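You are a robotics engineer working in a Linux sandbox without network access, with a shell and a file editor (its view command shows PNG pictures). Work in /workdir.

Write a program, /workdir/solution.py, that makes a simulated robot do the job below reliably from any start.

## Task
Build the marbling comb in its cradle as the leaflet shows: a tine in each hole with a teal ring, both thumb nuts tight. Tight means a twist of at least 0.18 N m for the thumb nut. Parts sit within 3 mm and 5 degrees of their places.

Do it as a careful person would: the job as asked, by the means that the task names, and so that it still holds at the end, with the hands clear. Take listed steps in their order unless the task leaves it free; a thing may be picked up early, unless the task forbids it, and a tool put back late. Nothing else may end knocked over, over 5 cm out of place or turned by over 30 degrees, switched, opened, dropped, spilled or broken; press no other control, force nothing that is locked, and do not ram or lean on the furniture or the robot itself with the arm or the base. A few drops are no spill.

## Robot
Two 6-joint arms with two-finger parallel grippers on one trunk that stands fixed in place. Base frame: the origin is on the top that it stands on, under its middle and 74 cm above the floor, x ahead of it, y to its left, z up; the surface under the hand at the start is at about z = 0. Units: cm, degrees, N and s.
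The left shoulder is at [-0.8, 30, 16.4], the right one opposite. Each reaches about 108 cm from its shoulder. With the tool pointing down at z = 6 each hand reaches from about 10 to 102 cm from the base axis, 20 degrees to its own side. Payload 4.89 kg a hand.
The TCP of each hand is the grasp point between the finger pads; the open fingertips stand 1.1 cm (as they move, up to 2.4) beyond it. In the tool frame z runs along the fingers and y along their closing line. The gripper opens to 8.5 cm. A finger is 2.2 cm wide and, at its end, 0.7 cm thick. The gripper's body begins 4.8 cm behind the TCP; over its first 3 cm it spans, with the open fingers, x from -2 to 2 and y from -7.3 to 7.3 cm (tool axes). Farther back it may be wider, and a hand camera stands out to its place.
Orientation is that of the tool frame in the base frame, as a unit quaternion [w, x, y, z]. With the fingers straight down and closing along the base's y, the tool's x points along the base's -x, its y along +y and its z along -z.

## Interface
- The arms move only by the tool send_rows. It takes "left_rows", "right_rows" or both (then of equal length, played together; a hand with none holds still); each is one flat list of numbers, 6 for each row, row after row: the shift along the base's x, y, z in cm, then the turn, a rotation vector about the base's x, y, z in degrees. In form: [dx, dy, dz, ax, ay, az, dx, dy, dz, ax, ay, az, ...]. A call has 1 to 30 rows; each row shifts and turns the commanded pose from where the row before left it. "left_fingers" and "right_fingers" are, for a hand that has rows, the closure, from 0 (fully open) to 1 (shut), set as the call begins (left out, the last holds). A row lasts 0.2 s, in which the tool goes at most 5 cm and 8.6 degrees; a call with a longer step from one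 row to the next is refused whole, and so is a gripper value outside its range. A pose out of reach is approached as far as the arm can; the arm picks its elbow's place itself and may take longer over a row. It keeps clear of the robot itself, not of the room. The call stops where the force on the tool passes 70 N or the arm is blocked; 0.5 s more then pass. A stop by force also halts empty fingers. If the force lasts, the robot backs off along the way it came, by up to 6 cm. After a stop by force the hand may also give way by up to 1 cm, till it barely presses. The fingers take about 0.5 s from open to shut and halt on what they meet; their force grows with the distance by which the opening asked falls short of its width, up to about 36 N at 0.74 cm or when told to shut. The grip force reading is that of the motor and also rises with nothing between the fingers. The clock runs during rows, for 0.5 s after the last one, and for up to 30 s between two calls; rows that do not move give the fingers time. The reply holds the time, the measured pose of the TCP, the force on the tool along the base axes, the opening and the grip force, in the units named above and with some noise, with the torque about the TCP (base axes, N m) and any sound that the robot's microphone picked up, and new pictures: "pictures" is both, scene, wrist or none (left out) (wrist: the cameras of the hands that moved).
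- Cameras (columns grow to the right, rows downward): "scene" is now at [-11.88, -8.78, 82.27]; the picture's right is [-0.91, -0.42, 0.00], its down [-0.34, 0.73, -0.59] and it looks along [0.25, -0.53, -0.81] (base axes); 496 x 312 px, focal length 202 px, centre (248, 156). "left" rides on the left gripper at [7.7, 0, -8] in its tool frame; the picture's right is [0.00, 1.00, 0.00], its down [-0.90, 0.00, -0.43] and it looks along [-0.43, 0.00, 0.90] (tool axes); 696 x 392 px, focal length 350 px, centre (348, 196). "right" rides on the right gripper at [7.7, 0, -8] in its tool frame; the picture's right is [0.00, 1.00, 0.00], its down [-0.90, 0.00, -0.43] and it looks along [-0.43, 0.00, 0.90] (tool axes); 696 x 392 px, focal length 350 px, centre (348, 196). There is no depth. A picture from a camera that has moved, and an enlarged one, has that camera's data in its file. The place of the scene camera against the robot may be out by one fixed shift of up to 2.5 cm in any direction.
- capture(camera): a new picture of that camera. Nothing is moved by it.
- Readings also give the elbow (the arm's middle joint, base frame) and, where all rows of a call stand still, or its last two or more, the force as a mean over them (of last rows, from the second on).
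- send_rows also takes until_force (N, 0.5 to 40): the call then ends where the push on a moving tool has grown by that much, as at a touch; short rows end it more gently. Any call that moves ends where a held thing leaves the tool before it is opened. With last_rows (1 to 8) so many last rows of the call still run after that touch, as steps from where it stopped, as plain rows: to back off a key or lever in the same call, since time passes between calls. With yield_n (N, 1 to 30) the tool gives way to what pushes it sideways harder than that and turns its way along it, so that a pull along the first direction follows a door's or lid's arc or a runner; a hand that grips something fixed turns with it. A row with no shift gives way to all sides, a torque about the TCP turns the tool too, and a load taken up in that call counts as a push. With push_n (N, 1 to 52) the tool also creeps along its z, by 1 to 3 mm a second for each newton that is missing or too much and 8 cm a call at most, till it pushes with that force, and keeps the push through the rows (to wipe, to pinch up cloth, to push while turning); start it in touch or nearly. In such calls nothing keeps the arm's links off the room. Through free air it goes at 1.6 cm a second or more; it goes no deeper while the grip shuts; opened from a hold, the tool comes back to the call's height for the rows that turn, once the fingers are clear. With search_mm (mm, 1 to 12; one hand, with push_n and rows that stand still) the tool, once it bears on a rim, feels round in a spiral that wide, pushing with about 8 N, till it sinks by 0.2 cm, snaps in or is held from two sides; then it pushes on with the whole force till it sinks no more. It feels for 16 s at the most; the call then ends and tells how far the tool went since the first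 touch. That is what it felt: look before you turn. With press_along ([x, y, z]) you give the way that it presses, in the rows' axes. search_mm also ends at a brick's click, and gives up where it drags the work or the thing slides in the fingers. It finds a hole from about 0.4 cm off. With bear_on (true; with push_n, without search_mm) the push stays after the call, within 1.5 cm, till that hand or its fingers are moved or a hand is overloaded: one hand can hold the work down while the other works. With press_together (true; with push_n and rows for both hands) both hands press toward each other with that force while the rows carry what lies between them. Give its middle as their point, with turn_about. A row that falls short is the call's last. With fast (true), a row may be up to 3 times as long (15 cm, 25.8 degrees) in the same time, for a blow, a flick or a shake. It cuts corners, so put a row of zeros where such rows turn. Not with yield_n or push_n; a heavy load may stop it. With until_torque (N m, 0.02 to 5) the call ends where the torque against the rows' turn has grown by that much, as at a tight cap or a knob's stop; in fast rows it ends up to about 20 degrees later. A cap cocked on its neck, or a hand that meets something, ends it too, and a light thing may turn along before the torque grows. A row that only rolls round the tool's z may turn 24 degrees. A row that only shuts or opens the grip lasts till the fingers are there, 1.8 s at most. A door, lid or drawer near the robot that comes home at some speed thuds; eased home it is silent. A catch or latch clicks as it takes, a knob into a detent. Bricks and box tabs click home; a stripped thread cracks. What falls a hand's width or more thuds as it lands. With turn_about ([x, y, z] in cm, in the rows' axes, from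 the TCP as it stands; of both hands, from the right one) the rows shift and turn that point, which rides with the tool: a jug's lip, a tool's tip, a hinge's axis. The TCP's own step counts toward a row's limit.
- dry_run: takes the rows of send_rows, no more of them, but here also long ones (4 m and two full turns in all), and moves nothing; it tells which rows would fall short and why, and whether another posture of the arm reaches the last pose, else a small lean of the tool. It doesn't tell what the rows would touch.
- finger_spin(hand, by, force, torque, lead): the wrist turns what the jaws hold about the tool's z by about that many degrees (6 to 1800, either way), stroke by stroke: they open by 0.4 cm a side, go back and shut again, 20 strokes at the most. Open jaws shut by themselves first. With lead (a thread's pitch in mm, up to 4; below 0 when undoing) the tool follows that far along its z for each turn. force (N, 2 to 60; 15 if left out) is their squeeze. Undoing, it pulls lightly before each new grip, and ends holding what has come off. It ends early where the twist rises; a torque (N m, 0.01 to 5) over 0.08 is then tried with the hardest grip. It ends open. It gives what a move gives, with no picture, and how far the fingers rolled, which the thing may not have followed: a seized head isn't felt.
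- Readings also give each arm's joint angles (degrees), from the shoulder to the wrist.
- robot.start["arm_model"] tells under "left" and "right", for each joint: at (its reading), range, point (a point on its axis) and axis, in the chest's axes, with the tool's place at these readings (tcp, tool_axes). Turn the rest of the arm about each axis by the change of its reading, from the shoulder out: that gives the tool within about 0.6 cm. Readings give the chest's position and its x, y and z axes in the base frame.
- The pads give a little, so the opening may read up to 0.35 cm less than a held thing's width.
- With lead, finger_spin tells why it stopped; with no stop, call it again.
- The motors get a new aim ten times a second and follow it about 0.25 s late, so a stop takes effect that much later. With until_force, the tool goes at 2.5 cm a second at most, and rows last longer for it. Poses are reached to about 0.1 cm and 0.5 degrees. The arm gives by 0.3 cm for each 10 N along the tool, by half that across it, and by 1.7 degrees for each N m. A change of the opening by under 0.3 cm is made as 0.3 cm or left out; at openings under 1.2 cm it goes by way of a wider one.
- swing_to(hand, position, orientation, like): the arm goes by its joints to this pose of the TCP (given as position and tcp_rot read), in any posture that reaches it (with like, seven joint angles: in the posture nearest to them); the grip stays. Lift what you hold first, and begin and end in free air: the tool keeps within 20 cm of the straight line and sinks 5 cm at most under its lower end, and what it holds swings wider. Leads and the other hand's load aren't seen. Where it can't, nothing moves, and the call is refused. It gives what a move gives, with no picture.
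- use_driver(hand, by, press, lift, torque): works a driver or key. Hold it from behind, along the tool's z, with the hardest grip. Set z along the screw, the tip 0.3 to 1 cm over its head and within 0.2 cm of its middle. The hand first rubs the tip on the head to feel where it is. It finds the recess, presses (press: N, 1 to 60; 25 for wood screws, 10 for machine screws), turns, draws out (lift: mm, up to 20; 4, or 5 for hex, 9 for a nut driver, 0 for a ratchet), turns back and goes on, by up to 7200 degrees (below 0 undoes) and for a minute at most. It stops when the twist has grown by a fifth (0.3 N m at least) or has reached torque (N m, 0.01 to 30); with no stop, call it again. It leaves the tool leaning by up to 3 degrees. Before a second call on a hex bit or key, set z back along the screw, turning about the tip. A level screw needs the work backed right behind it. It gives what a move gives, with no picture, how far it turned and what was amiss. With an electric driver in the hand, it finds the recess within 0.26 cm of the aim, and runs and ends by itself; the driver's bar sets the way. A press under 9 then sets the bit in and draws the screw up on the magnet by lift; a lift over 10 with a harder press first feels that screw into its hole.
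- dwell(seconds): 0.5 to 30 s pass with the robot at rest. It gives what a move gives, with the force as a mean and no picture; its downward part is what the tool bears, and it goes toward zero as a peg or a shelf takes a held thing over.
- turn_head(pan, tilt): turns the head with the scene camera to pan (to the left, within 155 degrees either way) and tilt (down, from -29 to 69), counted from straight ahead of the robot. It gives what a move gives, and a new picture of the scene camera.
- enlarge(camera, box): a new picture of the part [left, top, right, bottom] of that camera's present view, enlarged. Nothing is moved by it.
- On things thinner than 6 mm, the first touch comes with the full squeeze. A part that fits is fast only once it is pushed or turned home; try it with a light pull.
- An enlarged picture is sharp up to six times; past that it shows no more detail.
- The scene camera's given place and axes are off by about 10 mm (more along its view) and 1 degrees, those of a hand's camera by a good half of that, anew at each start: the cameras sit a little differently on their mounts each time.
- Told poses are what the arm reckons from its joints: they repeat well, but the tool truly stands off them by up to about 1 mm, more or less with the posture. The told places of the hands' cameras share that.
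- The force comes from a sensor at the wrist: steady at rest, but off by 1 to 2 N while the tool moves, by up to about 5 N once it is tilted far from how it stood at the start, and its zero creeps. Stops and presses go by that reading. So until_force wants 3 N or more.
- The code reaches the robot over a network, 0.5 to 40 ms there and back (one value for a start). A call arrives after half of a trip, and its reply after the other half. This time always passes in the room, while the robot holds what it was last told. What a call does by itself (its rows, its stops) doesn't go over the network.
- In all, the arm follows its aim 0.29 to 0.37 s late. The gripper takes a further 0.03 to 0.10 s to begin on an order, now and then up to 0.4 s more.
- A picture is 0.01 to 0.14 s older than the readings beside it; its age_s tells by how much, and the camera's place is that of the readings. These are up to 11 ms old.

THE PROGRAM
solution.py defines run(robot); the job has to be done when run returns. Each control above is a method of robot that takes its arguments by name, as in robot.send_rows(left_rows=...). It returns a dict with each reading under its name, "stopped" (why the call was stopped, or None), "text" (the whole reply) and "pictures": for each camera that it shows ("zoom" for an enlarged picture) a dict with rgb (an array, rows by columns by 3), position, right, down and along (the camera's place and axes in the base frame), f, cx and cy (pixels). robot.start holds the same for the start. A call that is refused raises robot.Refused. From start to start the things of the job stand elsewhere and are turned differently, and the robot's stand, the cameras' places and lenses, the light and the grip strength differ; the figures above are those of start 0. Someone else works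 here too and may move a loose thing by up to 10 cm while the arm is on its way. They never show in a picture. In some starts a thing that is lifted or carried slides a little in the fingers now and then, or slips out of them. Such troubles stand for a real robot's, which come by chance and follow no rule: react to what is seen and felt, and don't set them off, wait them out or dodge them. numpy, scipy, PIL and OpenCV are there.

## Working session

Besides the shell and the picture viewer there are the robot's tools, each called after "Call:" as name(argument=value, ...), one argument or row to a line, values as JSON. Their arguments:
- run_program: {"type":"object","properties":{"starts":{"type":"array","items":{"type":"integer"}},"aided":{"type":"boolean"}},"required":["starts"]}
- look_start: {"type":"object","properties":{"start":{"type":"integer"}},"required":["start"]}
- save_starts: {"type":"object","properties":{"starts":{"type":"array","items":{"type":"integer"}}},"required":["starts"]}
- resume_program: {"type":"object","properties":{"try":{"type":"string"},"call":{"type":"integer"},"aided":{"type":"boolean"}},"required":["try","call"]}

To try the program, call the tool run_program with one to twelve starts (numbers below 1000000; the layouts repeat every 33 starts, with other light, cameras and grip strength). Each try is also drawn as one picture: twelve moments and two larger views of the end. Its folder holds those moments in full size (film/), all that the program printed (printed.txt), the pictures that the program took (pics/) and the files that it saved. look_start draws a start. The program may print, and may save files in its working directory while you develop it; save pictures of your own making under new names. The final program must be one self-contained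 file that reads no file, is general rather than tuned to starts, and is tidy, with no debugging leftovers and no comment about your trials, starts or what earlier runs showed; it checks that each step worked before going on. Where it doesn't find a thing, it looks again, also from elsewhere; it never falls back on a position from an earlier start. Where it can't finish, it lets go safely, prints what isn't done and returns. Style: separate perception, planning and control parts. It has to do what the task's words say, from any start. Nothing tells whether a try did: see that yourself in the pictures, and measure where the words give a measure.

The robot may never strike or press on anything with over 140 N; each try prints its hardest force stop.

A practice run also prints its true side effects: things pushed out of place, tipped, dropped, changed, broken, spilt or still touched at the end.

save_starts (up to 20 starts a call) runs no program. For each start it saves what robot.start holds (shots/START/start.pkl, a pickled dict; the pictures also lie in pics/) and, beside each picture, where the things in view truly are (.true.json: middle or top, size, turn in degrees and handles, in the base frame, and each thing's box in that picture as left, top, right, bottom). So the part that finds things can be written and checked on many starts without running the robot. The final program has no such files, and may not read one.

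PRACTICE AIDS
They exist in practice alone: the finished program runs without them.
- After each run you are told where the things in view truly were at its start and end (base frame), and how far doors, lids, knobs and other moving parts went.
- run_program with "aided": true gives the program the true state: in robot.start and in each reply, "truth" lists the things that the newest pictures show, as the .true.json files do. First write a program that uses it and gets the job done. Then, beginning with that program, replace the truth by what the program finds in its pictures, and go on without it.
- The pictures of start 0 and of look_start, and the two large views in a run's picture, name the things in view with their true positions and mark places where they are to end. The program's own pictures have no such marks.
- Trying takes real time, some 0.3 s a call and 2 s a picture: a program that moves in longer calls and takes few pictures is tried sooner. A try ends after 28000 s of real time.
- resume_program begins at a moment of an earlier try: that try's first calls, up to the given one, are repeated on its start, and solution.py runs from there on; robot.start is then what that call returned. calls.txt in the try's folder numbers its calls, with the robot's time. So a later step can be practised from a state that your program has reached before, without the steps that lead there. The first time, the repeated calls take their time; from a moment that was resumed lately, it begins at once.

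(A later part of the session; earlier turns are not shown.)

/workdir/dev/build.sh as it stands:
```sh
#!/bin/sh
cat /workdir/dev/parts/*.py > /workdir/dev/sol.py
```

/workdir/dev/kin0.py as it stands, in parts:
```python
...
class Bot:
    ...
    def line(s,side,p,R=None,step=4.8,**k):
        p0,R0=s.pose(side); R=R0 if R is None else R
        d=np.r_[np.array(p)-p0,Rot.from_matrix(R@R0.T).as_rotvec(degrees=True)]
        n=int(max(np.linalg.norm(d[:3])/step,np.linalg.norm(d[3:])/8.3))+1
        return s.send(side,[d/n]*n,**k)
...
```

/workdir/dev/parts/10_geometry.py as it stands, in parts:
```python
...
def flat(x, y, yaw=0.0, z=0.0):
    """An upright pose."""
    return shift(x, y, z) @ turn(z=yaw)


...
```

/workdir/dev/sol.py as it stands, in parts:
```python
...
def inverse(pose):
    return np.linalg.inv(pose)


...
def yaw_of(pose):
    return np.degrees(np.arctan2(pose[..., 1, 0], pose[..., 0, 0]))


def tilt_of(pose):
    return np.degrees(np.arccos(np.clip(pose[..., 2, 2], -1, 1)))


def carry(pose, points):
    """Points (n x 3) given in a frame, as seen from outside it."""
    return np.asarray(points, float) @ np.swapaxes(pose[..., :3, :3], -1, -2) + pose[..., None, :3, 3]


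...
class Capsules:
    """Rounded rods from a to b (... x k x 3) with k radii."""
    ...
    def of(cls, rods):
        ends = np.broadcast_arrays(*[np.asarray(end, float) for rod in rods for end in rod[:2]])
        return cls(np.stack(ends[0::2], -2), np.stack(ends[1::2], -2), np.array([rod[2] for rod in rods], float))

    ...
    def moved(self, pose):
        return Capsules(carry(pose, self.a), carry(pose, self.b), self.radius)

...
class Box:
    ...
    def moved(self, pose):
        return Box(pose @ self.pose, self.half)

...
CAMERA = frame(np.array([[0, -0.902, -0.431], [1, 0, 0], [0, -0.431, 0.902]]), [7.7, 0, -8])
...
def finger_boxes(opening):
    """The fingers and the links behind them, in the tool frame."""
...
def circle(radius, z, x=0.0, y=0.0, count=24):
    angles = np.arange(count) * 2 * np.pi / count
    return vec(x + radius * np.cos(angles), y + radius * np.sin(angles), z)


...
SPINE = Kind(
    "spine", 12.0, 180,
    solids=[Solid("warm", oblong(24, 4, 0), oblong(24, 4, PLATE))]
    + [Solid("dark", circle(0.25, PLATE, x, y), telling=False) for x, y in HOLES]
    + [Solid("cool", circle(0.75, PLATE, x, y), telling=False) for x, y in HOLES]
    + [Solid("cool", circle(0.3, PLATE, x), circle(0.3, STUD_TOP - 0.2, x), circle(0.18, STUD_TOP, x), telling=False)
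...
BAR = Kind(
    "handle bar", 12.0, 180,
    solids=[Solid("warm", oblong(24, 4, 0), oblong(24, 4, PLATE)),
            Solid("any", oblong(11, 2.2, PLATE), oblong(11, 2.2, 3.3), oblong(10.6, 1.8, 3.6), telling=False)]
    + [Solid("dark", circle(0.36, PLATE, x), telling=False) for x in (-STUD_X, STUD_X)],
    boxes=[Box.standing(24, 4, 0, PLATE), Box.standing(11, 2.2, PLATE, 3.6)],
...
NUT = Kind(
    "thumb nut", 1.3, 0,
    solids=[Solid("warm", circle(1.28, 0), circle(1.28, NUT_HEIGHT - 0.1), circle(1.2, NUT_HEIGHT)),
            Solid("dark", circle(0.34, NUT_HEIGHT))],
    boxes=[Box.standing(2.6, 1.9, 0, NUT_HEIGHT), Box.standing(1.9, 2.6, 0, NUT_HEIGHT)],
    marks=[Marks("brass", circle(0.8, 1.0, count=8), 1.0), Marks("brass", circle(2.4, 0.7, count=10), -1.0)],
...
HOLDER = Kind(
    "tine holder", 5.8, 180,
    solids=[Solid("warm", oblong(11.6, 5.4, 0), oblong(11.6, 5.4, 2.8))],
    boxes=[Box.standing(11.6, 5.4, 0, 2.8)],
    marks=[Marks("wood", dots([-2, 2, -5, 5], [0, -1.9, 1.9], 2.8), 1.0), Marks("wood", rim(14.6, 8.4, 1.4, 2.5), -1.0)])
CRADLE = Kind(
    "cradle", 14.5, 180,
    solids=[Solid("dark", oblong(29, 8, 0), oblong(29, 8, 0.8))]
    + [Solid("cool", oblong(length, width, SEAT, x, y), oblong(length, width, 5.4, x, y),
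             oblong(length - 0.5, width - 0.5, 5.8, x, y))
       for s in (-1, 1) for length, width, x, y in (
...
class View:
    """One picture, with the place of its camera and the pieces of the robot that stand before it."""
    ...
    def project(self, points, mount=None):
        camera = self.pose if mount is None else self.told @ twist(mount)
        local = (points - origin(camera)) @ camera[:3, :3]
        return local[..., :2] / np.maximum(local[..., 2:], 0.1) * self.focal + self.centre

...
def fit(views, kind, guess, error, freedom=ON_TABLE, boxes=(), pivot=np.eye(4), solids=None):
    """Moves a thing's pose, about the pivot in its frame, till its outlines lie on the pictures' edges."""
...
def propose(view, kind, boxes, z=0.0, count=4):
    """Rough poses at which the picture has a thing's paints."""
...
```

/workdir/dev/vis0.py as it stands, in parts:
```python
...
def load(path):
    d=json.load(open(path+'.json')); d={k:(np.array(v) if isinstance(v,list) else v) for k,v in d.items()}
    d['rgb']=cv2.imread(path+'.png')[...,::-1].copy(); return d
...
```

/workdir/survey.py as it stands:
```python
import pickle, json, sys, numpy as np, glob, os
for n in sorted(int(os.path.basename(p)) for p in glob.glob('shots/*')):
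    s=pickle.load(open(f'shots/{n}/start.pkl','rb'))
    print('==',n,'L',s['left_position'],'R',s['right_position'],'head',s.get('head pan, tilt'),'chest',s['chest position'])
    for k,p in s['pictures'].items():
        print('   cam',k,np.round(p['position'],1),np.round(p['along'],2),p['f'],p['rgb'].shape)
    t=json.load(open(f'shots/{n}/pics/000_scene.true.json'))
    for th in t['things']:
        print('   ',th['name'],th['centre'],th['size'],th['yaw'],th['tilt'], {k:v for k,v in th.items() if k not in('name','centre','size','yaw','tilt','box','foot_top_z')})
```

View /workdir/pics/m.png

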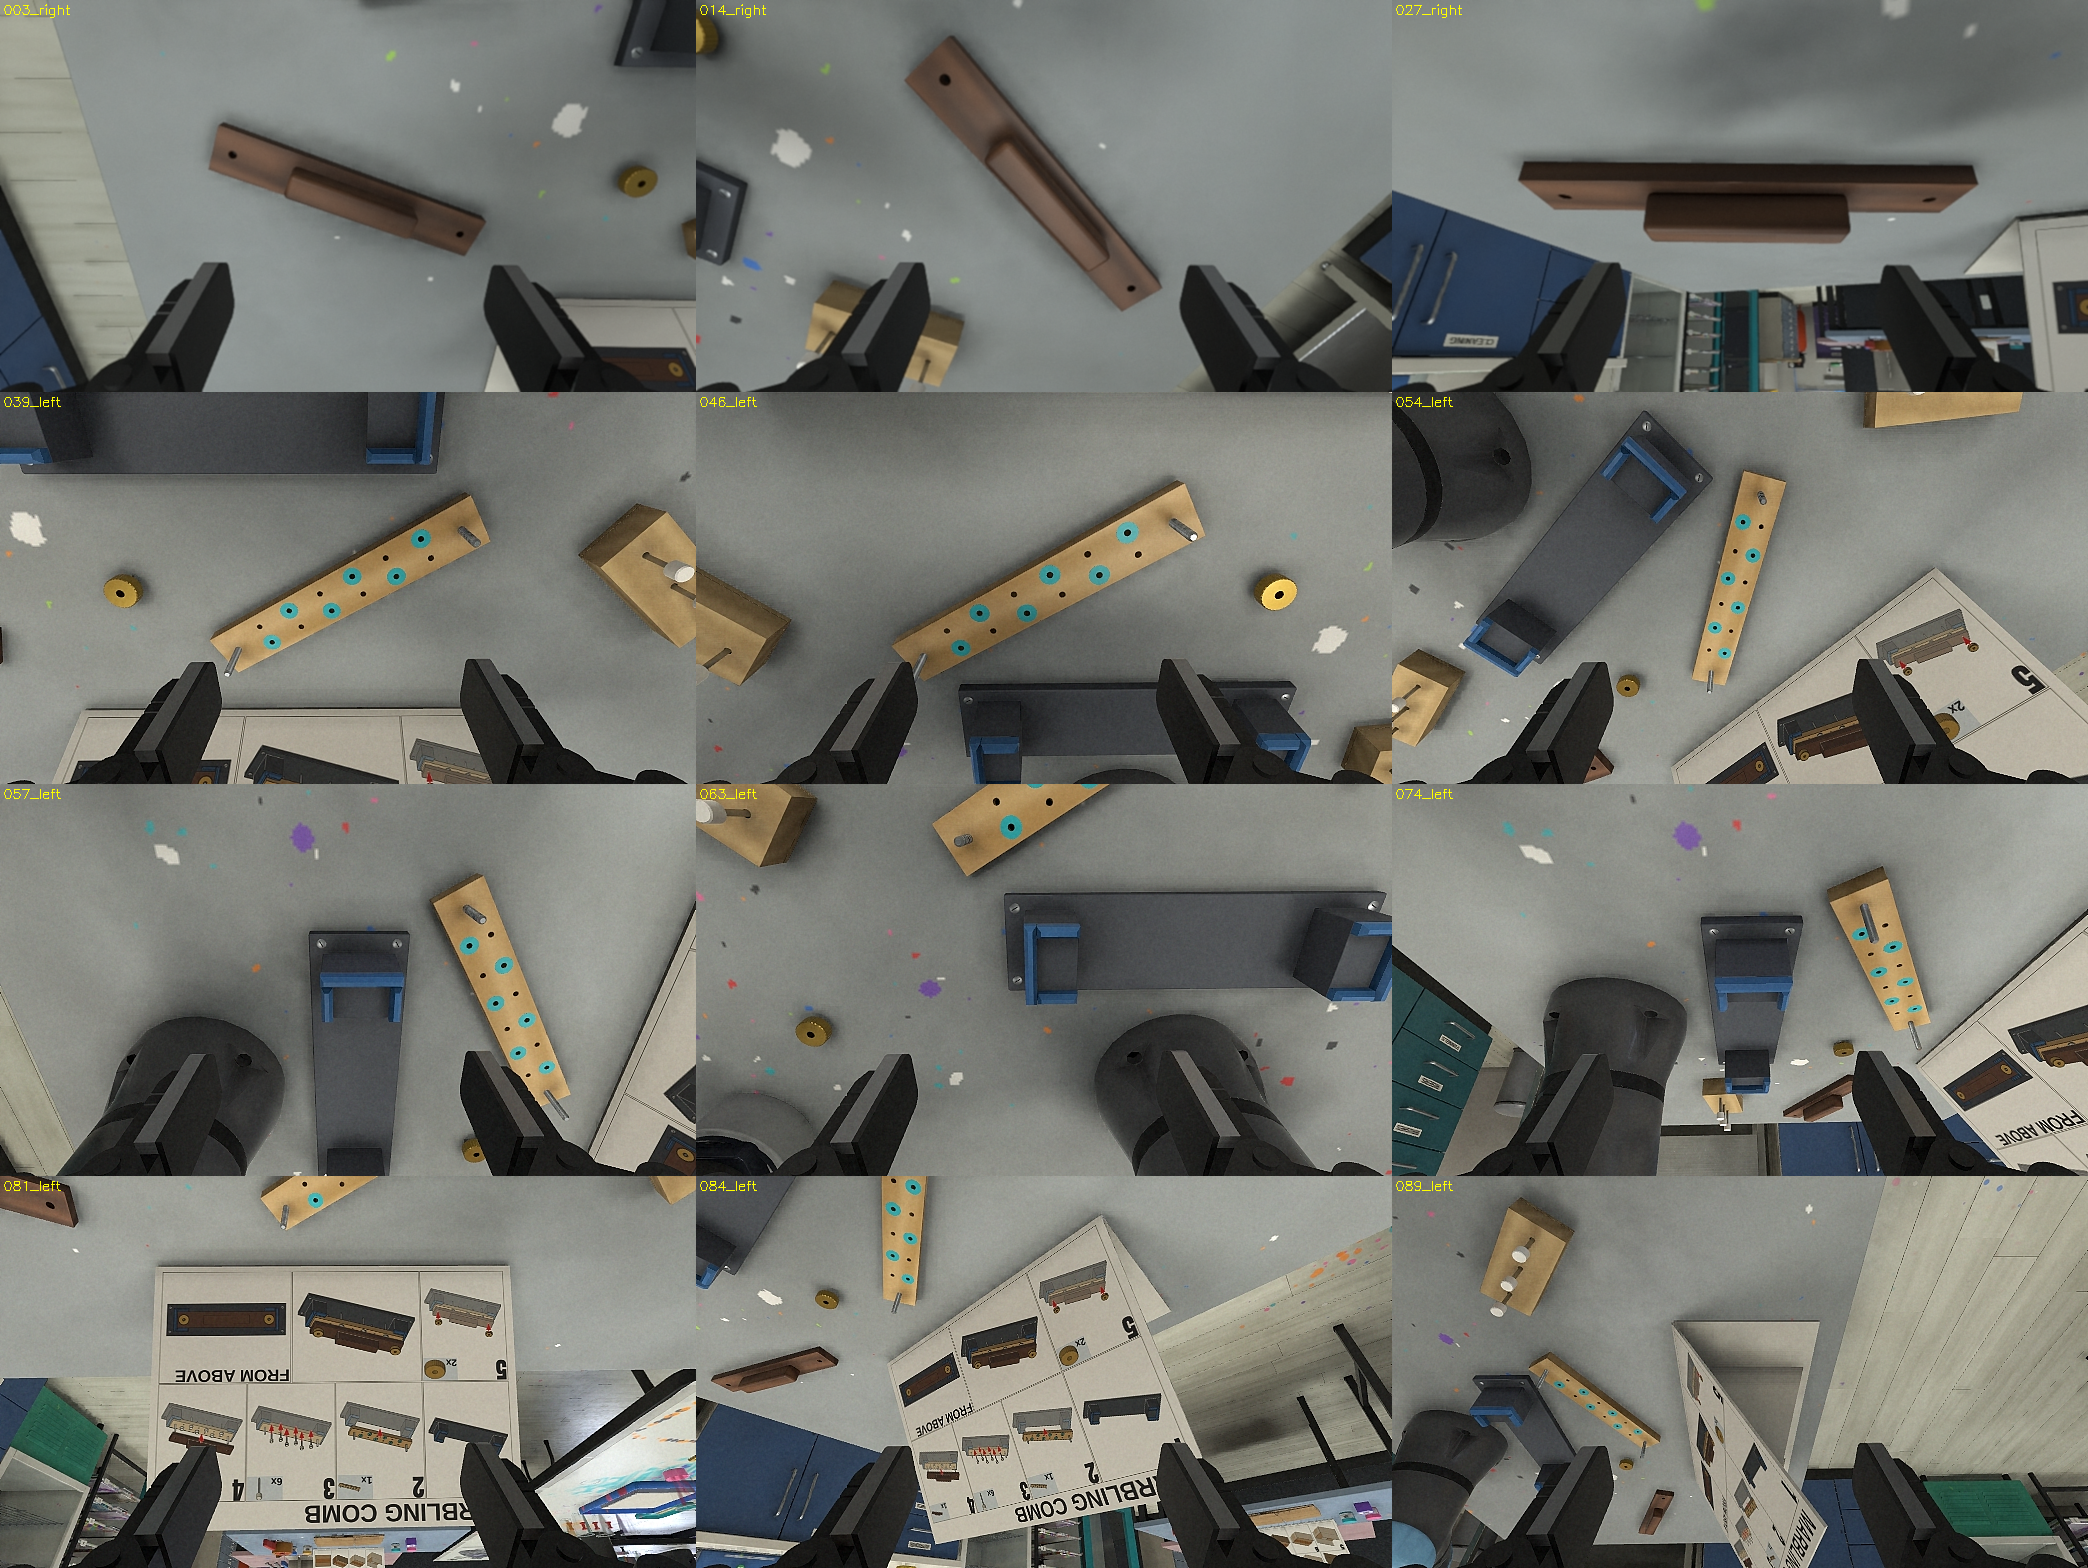

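```bash
cd /workdir; cat > dev/plib.py <<'EOF'
import sys, importlib, os, subprocess
sys.path.insert(0,'/workdir/dev')
import numpy as np, cv2
np.set_printoptions(suppress=True,linewidth=170,precision=3)
import vis0
from sol import *
import sol
NOLINKS=Capsules.of([((6,-42,0),(6,-42,17),6.5)])
def mkview(path,mount=None,opening=8.5,whole=None,links=NOLINKS):
    p=vis0.load(path); mount=np.zeros(6) if mount is None else mount
    v=View(p,mount,[],links,whole); tool=v.told@inverse(CAMERA); v.fingers=[b.moved(tool) for b in finger_boxes(opening)]
    v.rgb=p['rgb']; v.name=path.split('/')[-1]; v.tool=tool; return v
def draw(view,traces=(),scale=2,img=None):
    if img is None: img=cv2.resize(view.rgb[...,::-1],None,fx=scale,fy=scale,interpolation=cv2.INTER_CUBIC).copy()
    for t,pose in traces:
        P=view.project(carry(pose,t.points))
        for p,q,f in zip(P,t.pixels,t.found):
            cv2.circle(img,tuple(np.round(((p+.5)*scale-.5)*16).astype(int).tolist()),12,(0,255,0) if f else (0,0,255),-1,cv2.LINE_AA,4)
            if f: cv2.line(img,tuple(np.round(((p+.5)*scale-.5)*16).astype(int).tolist()),tuple(np.round(((q+.5)*scale-.5)*16).astype(int).tolist()),(255,0,255),1,cv2.LINE_AA,4)
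    return img
def desc(pose): return f"({pose[0,3]:.2f},{pose[1,3]:.2f},{pose[2,3]:.2f}) yaw {yaw_of(pose):.2f} tilt {tilt_of(pose):.1f}"
def sheet(ims,cols,out='/workdir/pics/m.png'):
    h=max(i.shape[0] for i in ims); w=max(i.shape[1] for i in ims); o=[]
    for i in ims:
        c=np.zeros((h,w,3),np.uint8); c[:i.shape[0],:i.shape[1]]=i; o.append(c)
    while len(o)%cols: o.append(np.zeros((h,w,3),np.uint8))
    cv2.imwrite(out,np.vstack([np.hstack(o[k:k+cols]) for k in range(0,len(o),cols)]))
EOF
sh dev/build.sh; cat > dev/t1.py <<'EOF'
from plib import *
import time
R='/workdir/runs/006_start22/pics/'
mL=np.array([0.07,-0.18,-0.77,0.3,0.9,0.5])
for name in ['003_right','014_right','027_right','039_left','046_left','054_left','057_left','063_left','074_left','084_left','089_left']:
    v=mkview(R+name,mL if 'left' in name else None)
    print('==',name,v.table)
    for kind in (SPINE,BAR,NUT,HOLDER,CRADLE):
        t=time.time(); ps=propose(v,kind,[]); t1=time.time()-t
        for p in ps:
            t=time.time(); f=fit([v],kind,p,1.2 if kind.size>3 else .6)
            print(f'  {kind.name:12s} {desc(p)} -> {desc(f.pose)} shown {f.shown:.2f} inview {f.in_view:.2f} doubt {f.doubt:.2f}  t {t1:.2f} {time.time()-t:.2f}')
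EOF
cd dev; python t1.py; python ../survey.py 2>/dev/null | grep -A16 '== 22' ; cd ..; python survey.py | grep -A20 '== 22'
```

```text
== 003_right (np.float32(5.0146832), array([-0.039, -0.018], dtype=float32))
  handle bar   (35.00,-75.00,0.00) yaw 70.00 tilt 0.0 -> (35.33,-74.72,-0.00) yaw 68.58 tilt 0.0 shown 0.65 inview 0.79 doubt 0.04  t 0.03 0.02
  handle bar   (38.00,-69.00,0.00) yaw 64.17 tilt 0.0 -> (37.67,-68.77,-0.00) yaw 68.41 tilt 0.0 shown 0.65 inview 0.72 doubt 0.08  t 0.03 0.02
  handle bar   (33.00,-81.00,0.00) yaw 70.00 tilt 0.0 -> (33.16,-80.26,-0.00) yaw 68.72 tilt 0.0 shown 0.54 inview 0.80 doubt 0.07  t 0.03 0.02
  thumb nut    (33.80,-51.13,0.00) yaw 0.00 tilt 0.0 -> (33.84,-50.85,-0.00) yaw -4.63 tilt 0.0 shown 0.56 inview 0.87 doubt 0.06  t 0.01 0.01
  cradle       (40.00,-105.00,0.00) yaw 178.62 tilt 0.0 -> (39.77,-104.83,-0.00) yaw -179.41 tilt 0.0 shown 0.11 inview 0.34 doubt 0.90  t 0.05 0.02
  cradle       (51.00,-105.00,0.00) yaw 0.00 tilt 0.0 -> (50.92,-104.17,-0.00) yaw 2.37 tilt 0.0 shown 0.18 inview 0.30 doubt 0.17  t 0.05 0.02
== 014_right (np.float32(4.9642224), array([-0.04 , -0.017], dtype=float32))
  handle bar   (35.00,-76.00,0.00) yaw 70.00 tilt 0.0 -> (35.24,-75.60,-0.00) yaw 68.20 tilt 0.0 shown 0.48 inview 1.00 doubt 0.03  t 0.03 0.03
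  handle bar   (38.00,-68.00,0.00) yaw 70.00 tilt 0.0 -> (37.91,-68.63,-0.00) yaw 68.62 tilt 0.0 shown 0.37 inview 0.78 doubt 0.25  t 0.03 0.03
  thumb nut    (34.23,-52.43,0.00) yaw 0.00 tilt 0.0 -> (33.89,-51.43,-0.00) yaw -0.93 tilt 0.0 shown 1.00 inview 0.18 doubt 0.05  t 0.01 0.01
  tine holder  (18.00,-75.00,0.00) yaw 12.00 tilt 0.0 -> (18.96,-74.87,-0.00) yaw 4.44 tilt 0.0 shown 0.28 inview 0.77 doubt 0.17  t 0.02 0.02
  cradle       (35.00,-107.00,0.00) yaw 53.10 tilt 0.0 -> (35.15,-108.36,-0.00) yaw 60.63 tilt 0.0 shown 0.05 inview 0.30 doubt 0.33  t 0.05 0.03
  cradle       (42.00,-99.00,0.00) yaw 43.45 tilt 0.0 -> (42.58,-99.56,0.00) yaw 42.83 tilt 0.0 shown 0.02 inview 0.16 doubt 6.01  t 0.05 0.02
== 027_right (np.float32(4.958), array([-0.04, -0.02], dtype=float32))
  handle bar   (34.00,-75.00,0.00) yaw 70.00 tilt 0.0 -> (35.24,-75.00,0.00) yaw 68.16 tilt 0.0 shown 0.63 inview 0.79 doubt 0.05  t 0.04 0.03
  cradle       (49.00,-94.00,0.00) yaw 33.79 tilt 0.0 -> (53.49,-95.33,0.00) yaw 18.02 tilt 0.0 shown 0.02 inview 0.63 doubt 0.58  t 0.08 0.03
== 039_left (np.float32(4.9403296), array([-0.012, -0.047], dtype=float32))
  spine        (34.00,-33.00,0.00) yaw 122.50 tilt 0.0 -> (33.87,-33.33,0.00) yaw 120.52 tilt 0.0 shown 0.87 inview 0.99 doubt 0.03  t 0.04 0.03
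  spine        (37.00,-39.00,0.00) yaw 122.50 tilt 0.0 -> (36.95,-38.53,0.00) yaw 120.58 tilt 0.0 shown 0.70 inview 0.90 doubt 0.05  t 0.04 0.03
  spine        (29.00,-26.00,0.00) yaw 122.50 tilt 0.0 -> (29.28,-25.55,0.00) yaw 120.53 tilt 0.0 shown 0.54 inview 0.98 doubt 0.05  t 0.04 0.03
  spine        (37.00,-5.00,0.00) yaw 40.83 tilt 0.0 -> (37.09,-3.32,0.00) yaw 50.75 tilt 0.0 shown 0.52 inview 0.56 doubt 0.10  t 0.04 0.03
  thumb nut    (33.37,-50.70,0.00) yaw 0.00 tilt 0.0 -> (33.68,-51.11,-0.00) yaw 20.68 tilt 0.0 shown 0.62 inview 0.84 doubt 0.05  t 0.01 0.01
  tine holder  (33.00,-8.00,0.00) yaw 48.00 tilt 0.0 -> (32.62,-7.67,0.00) yaw 50.83 tilt 0.0 shown 1.00 inview 0.68 doubt 0.04  t 0.02 0.01
  tine holder  (30.00,-28.00,0.00) yaw 120.00 tilt 0.0 -> (29.56,-28.89,-0.00) yaw 120.36 tilt 0.0 shown 0.43 inview 1.00 doubt 0.05  t 0.02 0.01
  tine holder  (30.00,-11.00,0.00) yaw 48.00 tilt 0.0 -> (31.90,-8.57,0.00) yaw 50.59 tilt 0.0 shown 0.45 inview 0.73 doubt 0.48  t 0.02 0.01
  tine holder  (32.00,-32.00,0.00) yaw 120.00 tilt 0.0 -> (31.68,-32.49,0.00) yaw 120.51 tilt 0.0 shown 0.38 inview 1.00 doubt 0.07  t 0.02 0.01
  cradle       (21.00,-41.00,0.00) yaw 91.72 tilt 0.0 -> (20.51,-41.00,0.00) yaw 89.95 tilt 0.0 shown 0.94 inview 0.37 doubt 0.02  t 0.06 0.03
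  cradle       (21.00,-33.00,0.00) yaw 86.90 tilt 0.0 -> (20.53,-33.29,-0.00) yaw 90.03 tilt 0.0 shown 0.30 inview 0.36 doubt 0.08  t 0.06 0.03
  cradle       (23.00,-48.00,0.00) yaw 86.90 tilt 0.0 -> (23.98,-48.15,0.00) yaw 84.82 tilt 0.0 shown 0.01 inview 0.49 doubt 4.63  t 0.06 0.03
== 046_left (np.float32(4.9161277), array([-0.011, -0.047], dtype=float32))
  spine        (34.00,-33.00,0.00) yaw 122.50 tilt 0.0 -> (33.64,-33.38,0.00) yaw 120.34 tilt 0.0 shown 0.86 inview 0.97 doubt 0.03  t 0.04 0.04
  spine        (29.00,-26.00,0.00) yaw 122.50 tilt 0.0 -> (29.47,-26.32,0.00) yaw 120.64 tilt 0.0 shown 0.70 inview 0.84 doubt 0.07  t 0.04 0.03
  spine        (38.00,-41.00,0.00) yaw 122.50 tilt 0.0 -> (38.21,-41.17,0.00) yaw 120.43 tilt 0.0 shown 0.53 inview 0.99 doubt 0.05  t 0.04 0.04
  thumb nut    (33.37,-51.13,0.00) yaw 0.00 tilt 0.0 -> (33.47,-51.17,0.00) yaw 8.25 tilt 0.0 shown 0.58 inview 0.79 doubt 0.05  t 0.01 0.01
  tine holder  (30.00,-10.00,0.00) yaw 132.00 tilt 0.0 -> (30.23,-9.76,0.00) yaw 136.46 tilt 0.0 shown 0.12 inview 0.63 doubt 3.08  t 0.02 0.01
  tine holder  (32.00,-29.00,0.00) yaw 120.00 tilt 0.0 -> (32.29,-28.22,-0.00) yaw 120.56 tilt 0.0 shown 0.40 inview 0.96 doubt 0.07  t 0.02 0.01
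  tine holder  (29.00,-27.00,0.00) yaw 120.00 tilt 0.0 -> (28.81,-26.47,0.00) yaw 120.43 tilt 0.0 shown 0.32 inview 0.87 doubt 0.10  t 0.02 0.01
  tine holder  (37.00,-37.00,0.00) yaw 120.00 tilt 0.0 -> (37.24,-36.62,-0.00) yaw 120.54 tilt 0.0 shown 0.37 inview 1.00 doubt 0.06  t 0.02 0.02
  cradle       (21.00,-41.00,0.00) yaw 91.72 tilt 0.0 -> (20.35,-41.07,0.00) yaw 90.09 tilt 0.0 shown 0.90 inview 0.57 doubt 0.04  t 0.07 0.03
  cradle       (22.00,-33.00,0.00) yaw 82.07 tilt 0.0 -> (21.37,-32.82,-0.00) yaw 81.53 tilt 0.0 shown 0.19 inview 0.40 doubt 0.18  t 0.07 0.03
  cradle       (24.00,-26.00,0.00) yaw 77.24 tilt 0.0 -> (23.68,-25.68,0.00) yaw 74.25 tilt 0.0 shown 0.07 inview 0.71 doubt 0.14  t 0.07 0.03
== 054_left (np.float32(5.016883), array([-0.011, -0.048], dtype=float32))
  spine        (34.00,-33.00,0.00) yaw 122.50 tilt 0.0 -> (33.86,-33.48,0.00) yaw 120.29 tilt 0.0 shown 0.92 inview 0.99 doubt 0.04  t 0.04 0.03
  spine        (29.00,-26.00,0.00) yaw 122.50 tilt 0.0 -> (29.71,-26.50,0.00) yaw 120.62 tilt 0.0 shown 0.69 inview 0.86 doubt 0.09  t 0.04 0.03
  spine        (37.00,-39.00,0.00) yaw 122.50 tilt 0.0 -> (36.47,-37.92,0.00) yaw 120.29 tilt 0.0 shown 0.69 inview 0.99 doubt 0.09  t 0.04 0.03
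  spine        (18.00,-75.00,0.00) yaw 99.17 tilt 0.0 -> (18.24,-75.78,-0.00) yaw 96.69 tilt 0.0 shown 0.44 inview 0.65 doubt 0.21  t 0.04 0.03
  handle bar   (58.00,-43.00,0.00) yaw 70.00 tilt 0.0 -> (57.64,-42.21,-0.00) yaw 69.55 tilt 0.0 shown 0.30 inview 0.49 doubt 0.23  t 0.04 0.02
  thumb nut    (33.80,-51.13,0.00) yaw 0.00 tilt 0.0 -> (33.64,-51.19,-0.00) yaw -14.84 tilt 0.0 shown 0.75 inview 0.87 doubt 0.10  t 0.02 0.01
  tine holder  (17.00,-67.00,0.00) yaw 96.00 tilt 0.0 -> (16.41,-66.17,-0.00) yaw 97.03 tilt 0.0 shown 0.35 inview 0.77 doubt 0.18  t 0.02 0.01
  tine holder  (17.00,-70.00,0.00) yaw 84.00 tilt 0.0 -> (16.81,-69.70,-0.00) yaw 96.36 tilt 0.0 shown 1.00 inview 0.67 doubt 0.09  t 0.02 0.01
  tine holder  (32.00,-28.00,0.00) yaw 120.00 tilt 0.0 -> (31.18,-27.70,0.00) yaw 120.48 tilt 0.0 shown 0.46 inview 1.00 doubt 0.07  t 0.02 0.01
  tine holder  (17.00,-64.00,0.00) yaw 96.00 tilt 0.0 -> (16.26,-65.08,0.00) yaw 97.33 tilt 0.0 shown 0.24 inview 0.82 doubt 0.24  t 0.02 0.01
  cradle       (21.00,-41.00,0.00) yaw 91.72 tilt 0.0 -> (20.49,-41.13,0.00) yaw 89.92 tilt 0.0 shown 0.96 inview 0.91 doubt 0.03  t 0.08 0.03
  cradle       (14.00,-39.00,0.00) yaw 53.10 tilt 0.0 -> (13.68,-38.71,0.00) yaw 50.48 tilt 0.0 shown 0.15 inview 0.56 doubt 0.08  t 0.08 0.03
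  cradle       (20.00,-49.00,0.00) yaw 86.90 tilt 0.0 -> (20.48,-48.86,0.00) yaw 90.12 tilt 0.0 shown 0.33 inview 0.84 doubt 0.17  t 0.08 0.03
  cradle       (18.00,-62.00,0.00) yaw 77.24 tilt 0.0 -> (17.97,-62.55,0.00) yaw 77.37 tilt 0.0 shown 0.18 inview 0.59 doubt 0.12  t 0.08 0.02
== 057_left (np.float32(4.972117), array([-0.012, -0.047], dtype=float32))
  spine        (34.00,-34.00,0.00) yaw 122.50 tilt 0.0 -> (33.94,-33.48,0.00) yaw 120.56 tilt 0.0 shown 0.86 inview 0.88 doubt 0.03  t 0.03 0.03
  spine        (31.00,-28.00,0.00) yaw 116.67 tilt 0.0 -> (30.87,-28.30,0.00) yaw 120.52 tilt 0.0 shown 0.63 inview 0.99 doubt 0.04  t 0.03 0.03
  spine        (39.00,-41.00,0.00) yaw 122.50 tilt 0.0 -> (38.57,-41.30,0.00) yaw 120.72 tilt 0.0 shown 0.58 inview 0.71 doubt 0.07  t 0.03 0.03
  spine        (27.00,-23.00,0.00) yaw 122.50 tilt 0.0 -> (27.80,-23.10,0.00) yaw 120.52 tilt 0.0 shown 0.57 inview 0.75 doubt 0.07  t 0.03 0.03
  thumb nut    (33.80,-51.57,0.00) yaw 0.00 tilt 0.0 -> (33.66,-51.21,-0.00) yaw 15.92 tilt 0.0 shown 0.79 inview 0.58 doubt 0.11  t 0.01 0.01
  tine holder  (30.00,-28.00,0.00) yaw 108.00 tilt 0.0 -> (30.48,-28.07,-0.00) yaw 110.59 tilt 0.0 shown 0.15 inview 1.00 doubt 0.10  t 0.02 0.02
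  tine holder  (34.00,-37.00,0.00) yaw 120.00 tilt 0.0 -> (34.18,-36.06,-0.00) yaw 120.69 tilt 0.0 shown 0.43 inview 0.71 doubt 0.12  t 0.02 0.01
  tine holder  (32.00,-31.00,0.00) yaw 120.00 tilt 0.0 -> (31.33,-31.26,-0.00) yaw 120.59 tilt 0.0 shown 0.38 inview 0.93 doubt 0.09  t 0.02 0.01
  tine holder  (33.00,-34.00,0.00) yaw 108.00 tilt 0.0 -> (32.93,-33.84,0.00) yaw 102.82 tilt 0.0 shown 0.09 inview 0.82 doubt 0.15  t 0.02 0.01
  cradle       (20.00,-41.00,0.00) yaw 86.90 tilt 0.0 -> (20.53,-41.10,0.00) yaw 89.92 tilt 0.0 shown 0.99 inview 0.63 doubt 0.03  t 0.07 0.03
  cradle       (20.00,-49.00,0.00) yaw 91.72 tilt 0.0 -> (20.50,-49.72,0.00) yaw 90.21 tilt 0.0 shown 0.41 inview 0.58 doubt 0.12  t 0.07 0.03
  cradle       (11.00,-35.00,0.00) yaw 24.14 tilt 0.0 -> (11.17,-35.60,-0.00) yaw 26.56 tilt 0.0 shown 0.11 inview 0.63 doubt 0.08  t 0.07 0.03
  cradle       (20.00,-32.00,0.00) yaw 91.72 tilt 0.0 -> (20.53,-31.80,0.00) yaw 89.88 tilt 0.0 shown 0.28 inview 0.94 doubt 0.09  t 0.07 0.04
== 063_left (np.float32(4.889021), array([-0.013, -0.045], dtype=float32))
  spine        (29.00,-26.00,0.00) yaw 116.67 tilt 0.0 -> (29.17,-25.59,0.00) yaw 119.83 tilt 0.0 shown 0.33 inview 0.64 doubt 0.07  t 0.03 0.04
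  spine        (31.00,-32.00,0.00) yaw 105.00 tilt 0.0 -> (32.50,-31.37,0.00) yaw 120.54 tilt 0.0 shown 0.46 inview 0.42 doubt 0.10  t 0.03 0.04
  thumb nut    (12.57,-9.10,0.00) yaw 0.00 tilt 0.0 -> (12.61,-9.09,-0.00) yaw -1.25 tilt 0.0 shown 0.74 inview 0.79 doubt 0.06  t 0.02 0.02
  tine holder  (31.00,-28.00,0.00) yaw 132.00 tilt 0.0 -> (30.88,-28.24,-0.00) yaw 131.07 tilt 0.0 shown 0.15 inview 0.53 doubt 0.10  t 0.02 0.02
  tine holder  (29.00,-8.00,0.00) yaw 108.00 tilt 0.0 -> (29.14,-8.31,-0.00) yaw 114.53 tilt 0.0 shown 0.15 inview 0.36 doubt 0.14  t 0.02 0.02
  tine holder  (30.00,-24.00,0.00) yaw 72.00 tilt 0.0 -> (30.06,-24.00,-0.00) yaw 78.14 tilt 0.0 shown 0.03 inview 0.58 doubt 0.32  t 0.02 0.02
  tine holder  (30.00,-11.00,0.00) yaw 60.00 tilt 0.0 -> (29.97,-10.97,-0.00) yaw 50.83 tilt 0.0 shown 0.28 inview 0.52 doubt 3.09  t 0.02 0.02
  cradle       (21.00,-41.00,0.00) yaw 91.72 tilt 0.0 -> (20.47,-41.06,0.00) yaw 90.01 tilt 0.0 shown 0.93 inview 0.75 doubt 0.02  t 0.09 0.04
  cradle       (13.00,-44.00,0.00) yaw 135.17 tilt 0.0 -> (12.81,-44.24,-0.00) yaw 134.24 tilt 0.0 shown 0.10 inview 0.60 doubt 0.11  t 0.09 0.04
  cradle       (11.00,-35.00,0.00) yaw 24.14 tilt 0.0 -> (11.19,-35.39,0.00) yaw 26.15 tilt 0.0 shown 0.13 inview 0.52 doubt 0.08  t 0.09 0.04
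  cradle       (20.00,-49.00,0.00) yaw 86.90 tilt 0.0 -> (20.47,-49.00,0.00) yaw 89.94 tilt 0.0 shown 0.48 inview 0.46 doubt 3.03  t 0.09 0.03
== 074_left (np.float32(5.019767), array([-0.011, -0.048], dtype=float32))
  spine        (34.00,-34.00,0.00) yaw 122.50 tilt 0.0 -> (33.98,-33.75,0.00) yaw 120.51 tilt 0.0 shown 0.81 inview 0.99 doubt 0.04  t 0.05 0.04
  spine        (31.00,-28.00,0.00) yaw 116.67 tilt 0.0 -> (30.94,-28.52,0.00) yaw 120.38 tilt 0.0 shown 0.44 inview 0.99 doubt 0.05  t 0.05 0.05
  spine        (37.00,-40.00,0.00) yaw 116.67 tilt 0.0 -> (37.08,-38.95,0.00) yaw 120.38 tilt 0.0 shown 0.47 inview 0.98 doubt 0.07  t 0.05 0.05
  spine        (27.00,-23.00,0.00) yaw 122.50 tilt 0.0 -> (27.86,-23.32,0.00) yaw 120.65 tilt 0.0 shown 0.34 inview 0.72 doubt 0.07  t 0.05 0.04
  thumb nut    (33.37,-49.83,0.00) yaw 0.00 tilt 0.0 -> (33.26,-49.44,-0.00) yaw 4.87 tilt 0.0 shown 0.39 inview 0.90 doubt 0.21  t 0.02 0.02
  tine holder  (30.00,-26.00,0.00) yaw 108.00 tilt 0.0 -> (30.02,-27.03,-0.00) yaw 111.36 tilt 0.0 shown 0.12 inview 1.00 doubt 0.18  t 0.02 0.02
  tine holder  (16.00,-66.00,0.00) yaw 96.00 tilt 0.0 -> (16.81,-70.03,-0.00) yaw 96.04 tilt 0.0 shown 0.81 inview 1.00 doubt 0.28  t 0.02 0.01
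  cradle       (20.00,-41.00,0.00) yaw 91.72 tilt 0.0 -> (20.50,-41.22,0.00) yaw 89.96 tilt 0.0 shown 0.93 inview 0.84 doubt 0.04  t 0.11 0.03
  cradle       (11.00,-35.00,0.00) yaw 24.14 tilt 0.0 -> (11.27,-35.77,-0.00) yaw 26.09 tilt 0.0 shown 0.12 inview 0.62 doubt 0.11  t 0.11 0.03
  cradle       (20.00,-51.00,0.00) yaw 91.72 tilt 0.0 -> (20.50,-52.44,0.00) yaw 90.20 tilt 0.0 shown 0.34 inview 0.83 doubt 0.11  t 0.11 0.03
  cradle       (-19.00,-64.00,0.00) yaw 53.10 tilt 0.0 -> (-20.22,-64.15,0.00) yaw 52.30 tilt 0.0 shown 0.04 inview 0.71 doubt 4.98  t 0.11 0.03
== 084_left (np.float32(5.0933647), array([ 0.002, -0.064], dtype=float32))
  spine        (34.00,-34.00,0.00) yaw 122.50 tilt 0.0 -> (33.81,-33.60,0.00) yaw 120.49 tilt 0.0 shown 1.00 inview 0.63 doubt 0.05  t 0.04 0.03
  spine        (38.00,-41.00,0.00) yaw 116.67 tilt 0.0 -> (38.39,-41.36,0.00) yaw 120.57 tilt 0.0 shown 0.55 inview 0.99 doubt 0.09  t 0.04 0.03
  spine        (32.00,-28.00,0.00) yaw 110.83 tilt 0.0 -> (30.74,-28.39,0.00) yaw 120.47 tilt 0.0 shown 0.89 inview 0.43 doubt 0.09  t 0.04 0.03
  handle bar   (36.00,-75.00,0.00) yaw 75.83 tilt 0.0 -> (35.13,-75.45,-0.00) yaw 70.18 tilt 0.0 shown 0.91 inview 0.78 doubt 0.15  t 0.04 0.02
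  handle bar   (38.00,-67.00,0.00) yaw 75.83 tilt 0.0 -> (37.46,-67.58,0.00) yaw 77.11 tilt 0.0 shown 0.14 inview 0.78 doubt 0.28  t 0.04 0.02
  handle bar   (34.00,-81.00,0.00) yaw 75.83 tilt 0.0 -> (33.24,-80.82,-0.00) yaw 69.76 tilt 0.0 shown 0.56 inview 0.68 doubt 0.27  t 0.04 0.02
  thumb nut    (33.37,-50.70,0.00) yaw 0.00 tilt 0.0 -> (33.61,-51.14,-0.00) yaw 12.16 tilt 0.0 shown 0.81 inview 0.95 doubt 0.10  t 0.01 0.01
  thumb nut    (65.00,-34.67,0.00) yaw 0.00 tilt 0.0 -> (64.83,-34.05,0.00) yaw -6.64 tilt 0.0 shown 0.75 inview 0.89 doubt 0.15  t 0.01 0.01
  tine holder  (33.00,-31.00,0.00) yaw 120.00 tilt 0.0 -> (33.06,-30.25,-0.00) yaw 120.32 tilt 0.0 shown 0.42 inview 0.59 doubt 0.17  t 0.02 0.01
  tine holder  (33.00,-34.00,0.00) yaw 120.00 tilt 0.0 -> (33.07,-33.67,-0.00) yaw 120.80 tilt 0.0 shown 0.44 inview 0.71 doubt 0.16  t 0.02 0.01
  tine holder  (36.00,-36.00,0.00) yaw 132.00 tilt 0.0 -> (35.42,-35.92,-0.00) yaw 130.77 tilt 0.0 shown 0.13 inview 1.00 doubt 0.19  t 0.02 0.01
  cradle       (102.00,4.00,0.00) yaw 9.66 tilt 0.0 -> (100.74,4.33,-0.00) yaw 6.96 tilt 0.0 shown 0.12 inview 0.56 doubt 0.51  t 0.12 0.03
  cradle       (21.00,-42.00,0.00) yaw 86.90 tilt 0.0 -> (20.55,-41.13,0.00) yaw 89.66 tilt 0.0 shown 0.91 inview 0.15 doubt 0.12  t 0.12 0.03
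  cradle       (23.00,-50.00,0.00) yaw 101.38 tilt 0.0 -> (22.35,-50.79,0.00) yaw 101.07 tilt 0.0 shown 0.04 inview 0.33 doubt 0.22  t 0.12 0.03
  cradle       (110.00,-20.00,0.00) yaw 91.72 tilt 0.0 -> (111.96,-20.68,0.00) yaw 90.92 tilt 0.0 shown 0.06 inview 0.75 doubt 1.17  t 0.12 0.03
== 089_left (np.float32(5.013854), array([-0.001, -0.062], dtype=float32))
  spine        (34.00,-33.00,0.00) yaw 122.50 tilt 0.0 -> (33.56,-33.67,0.00) yaw 120.40 tilt 0.0 shown 0.94 inview 0.97 doubt 0.08  t 0.04 0.03
  spine        (29.00,-26.00,0.00) yaw 122.50 tilt 0.0 -> (29.03,-25.87,0.00) yaw 120.18 tilt 0.0 shown 0.50 inview 0.99 doubt 0.14  t 0.04 0.03
  spine        (37.00,-39.00,0.00) yaw 122.50 tilt 0.0 -> (36.63,-38.88,0.00) yaw 120.43 tilt 0.0 shown 0.61 inview 0.98 doubt 0.12  t 0.04 0.03
  spine        (35.00,-4.00,0.00) yaw 52.50 tilt 0.0 -> (34.56,-3.57,0.00) yaw 50.97 tilt 0.0 shown 0.45 inview 0.62 doubt 0.13  t 0.04 0.03
  handle bar   (36.00,-72.00,0.00) yaw 70.00 tilt 0.0 -> (36.39,-71.87,-0.00) yaw 68.91 tilt 0.0 shown 0.59 inview 1.00 doubt 0.40  t 0.03 0.02
  handle bar   (38.00,-66.00,0.00) yaw 75.83 tilt 0.0 -> (38.89,-64.90,-0.00) yaw 69.92 tilt 0.0 shown 0.41 inview 1.00 doubt 0.47  t 0.03 0.02
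  thumb nut    (33.80,-50.27,0.00) yaw 0.00 tilt 0.0 -> (33.45,-51.16,0.00) yaw -2.13 tilt 0.0 shown 0.92 inview 0.81 doubt 0.19  t 0.02 0.02
  tine holder  (33.00,-8.00,0.00) yaw 48.00 tilt 0.0 -> (32.50,-7.87,-0.00) yaw 50.97 tilt 0.0 shown 1.00 inview 1.00 doubt 0.05  t 0.02 0.02
  tine holder  (32.00,-27.00,0.00) yaw 120.00 tilt 0.0 -> (32.60,-26.97,0.00) yaw 120.33 tilt 0.0 shown 0.42 inview 1.00 doubt 0.20  t 0.02 0.01
  tine holder  (34.00,-30.00,0.00) yaw 120.00 tilt 0.0 -> (34.14,-29.60,-0.00) yaw 120.46 tilt 0.0 shown 0.37 inview 1.00 doubt 0.25  t 0.02 0.01
  tine holder  (37.00,-35.00,0.00) yaw 120.00 tilt 0.0 -> (37.09,-34.67,-0.00) yaw 120.87 tilt 0.0 shown 0.34 inview 1.00 doubt 0.29  t 0.02 0.01
  cradle       (20.00,-41.00,0.00) yaw 86.90 tilt 0.0 -> (20.34,-41.23,-0.00) yaw 89.83 tilt 0.0 shown 0.94 inview 0.57 doubt 0.11  t 0.10 0.03
  cradle       (11.00,-35.00,0.00) yaw 24.14 tilt 0.0 -> (11.30,-35.32,0.00) yaw 23.72 tilt 0.0 shown 0.23 inview 0.54 doubt 0.29  t 0.10 0.03
  cradle       (19.00,-49.00,0.00) yaw 67.59 tilt 0.0 -> (20.15,-48.51,-0.00) yaw 76.62 tilt 0.0 shown 0.09 inview 0.47 doubt 0.52  t 0.10 0.03
  cradle       (69.00,-67.00,0.00) yaw 62.76 tilt 0.0 -> (69.09,-66.70,-0.00) yaw 56.23 tilt 0.0 shown 0.04 inview 0.82 doubt 0.41  t 0.10 0.03
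== 22 L [47.08, -5.92, 28.4] R [35.02, -89.28, 30.53] head None chest [0.01, 0.01, 16.4]
   cam scene [-1.8  3.  92.9] [ 0.25 -0.39 -0.89] 390.5 (312, 496, 3)
   cam right [ 27.4 -89.4  38.4] [ 0.43  0.   -0.9 ] 350.5 (392, 696, 3)
   cam left [39.4 -6.  36.5] [ 0.43  0.   -0.9 ] 350.5 (392, 696, 3)
    comb spine [33.7, -33.3, 2.4] [24.0, 4.0, 4.8] -59.0 0 {}
    comb tine [35.1, -4.8, 3.3] [1.2, 1.2, 5.8] -127.0 1 {}
    comb tine [32.6, -7.9, 3.3] [1.2, 1.2, 5.8] -127.0 1 {}
    comb tine [30.0, -11.0, 3.3] [1.2, 1.2, 5.8] -127.0 1 {}
    comb handle bar [35.1, -75.0, 1.8] [24.0, 4.0, 3.6] 69.0 0 {}
    thumb nut [12.6, -9.2, 0.7] [2.6, 2.6, 1.4] 84.0 0 {}
    tine holder [32.5, -7.8, 1.4] [11.6, 5.4, 2.8] -129.0 0 {}
    walnut bow tie [34.0, 9.5, 0.7] [2.0, 1.2, 1.4] 8.0 0 {}
    comb leaflet [56.4, -37.8, 13.3] [42.0, 19.3, 26.5] -90.0 0 {}
    tine holder [16.8, -69.5, 1.4] [11.6, 5.4, 2.8] -83.0 0 {}
== 23 L [35.19, 52.29, 34.88] R [38.81, 1.69, 36.58] head None chest [-0.01, -0.02, 16.4]
   cam scene [-138.2    6.4  156. ] [ 0.74  0.08 -0.67] 428.6 (312, 496, 3)
   cam right [31.   1.7 44.5] [ 0.43  0.   -0.9 ] 350.5 (392, 696, 3)
   cam left [27.4 52.2 43. ] [ 0.43  0.   -0.9 ] 350.5 (392, 696, 3)
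    comb spine [32.2, 29.8, 2.4] [24.0, 4.0, 4.8] -39.0 0 {}
    comb tine [39.8, 47.7, 3.3] [1.2, 1.2, 5.8] -121.0 1 {}
    comb tine [37.6, 44.3, 3.3] [1.2, 1.2, 5.8] -121.0 1 {}
```

```bash
cd /workdir/dev; cat > t2.py <<'EOF'
from plib import *
R='/workdir/runs/006_start22/pics/'
mL=np.array([0.07,-0.18,-0.77,0.3,0.9,0.5])
ims=[]
for w,z,kind,g in [('003_right','004_zoom',BAR,flat(35.3,-74.9,68.5)),('014_right','015_zoom',BAR,flat(35.3,-75.5,68.5)),('057_left','058_zoom',CRADLE,flat(20.5,-41.05,90)),('063_left','064_zoom',CRADLE,flat(20.5,-41.05,90)),('068_left','069_zoom',CRADLE,flat(20.5,-41.05,90)),('074_left','076_zoom',CRADLE,flat(20.5,-41.05,90))]:
    m=mL if 'left' in w else None
    v=mkview(R+w,m); vz=mkview(R+z,m,whole=v)
    f=fit([v],kind,g,.6); f=fit([v,vz],kind,f.pose,.3); print(desc(f.pose),f.shown,vz.size,vz.focal)
    ims.append(draw(vz,[(f.traces[1],f.pose)],1))
sheet(ims,2)
EOF
python t2.py
```

```text
(35.25,-74.75,-0.00) yaw 68.87 tilt 0.0 0.5608695652511376 [696 392] 701.1
(35.23,-75.58,-0.00) yaw 68.22 tilt 0.0 0.5440613027471157 [696 392] 701.1
(20.54,-41.08,0.00) yaw 89.94 tilt 0.0 0.9608294931062549 [696 392] 1402.1
(20.46,-41.07,0.00) yaw 90.04 tilt 0.0 0.8231707317073171 [696 392] 1402.1
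(20.45,-41.11,0.00) yaw 89.83 tilt 0.0 0.9155555555683822 [696 392] 1402.1
(20.50,-41.27,0.00) yaw 89.97 tilt 0.0 0.898773006139956 [696 392] 1402.1
```

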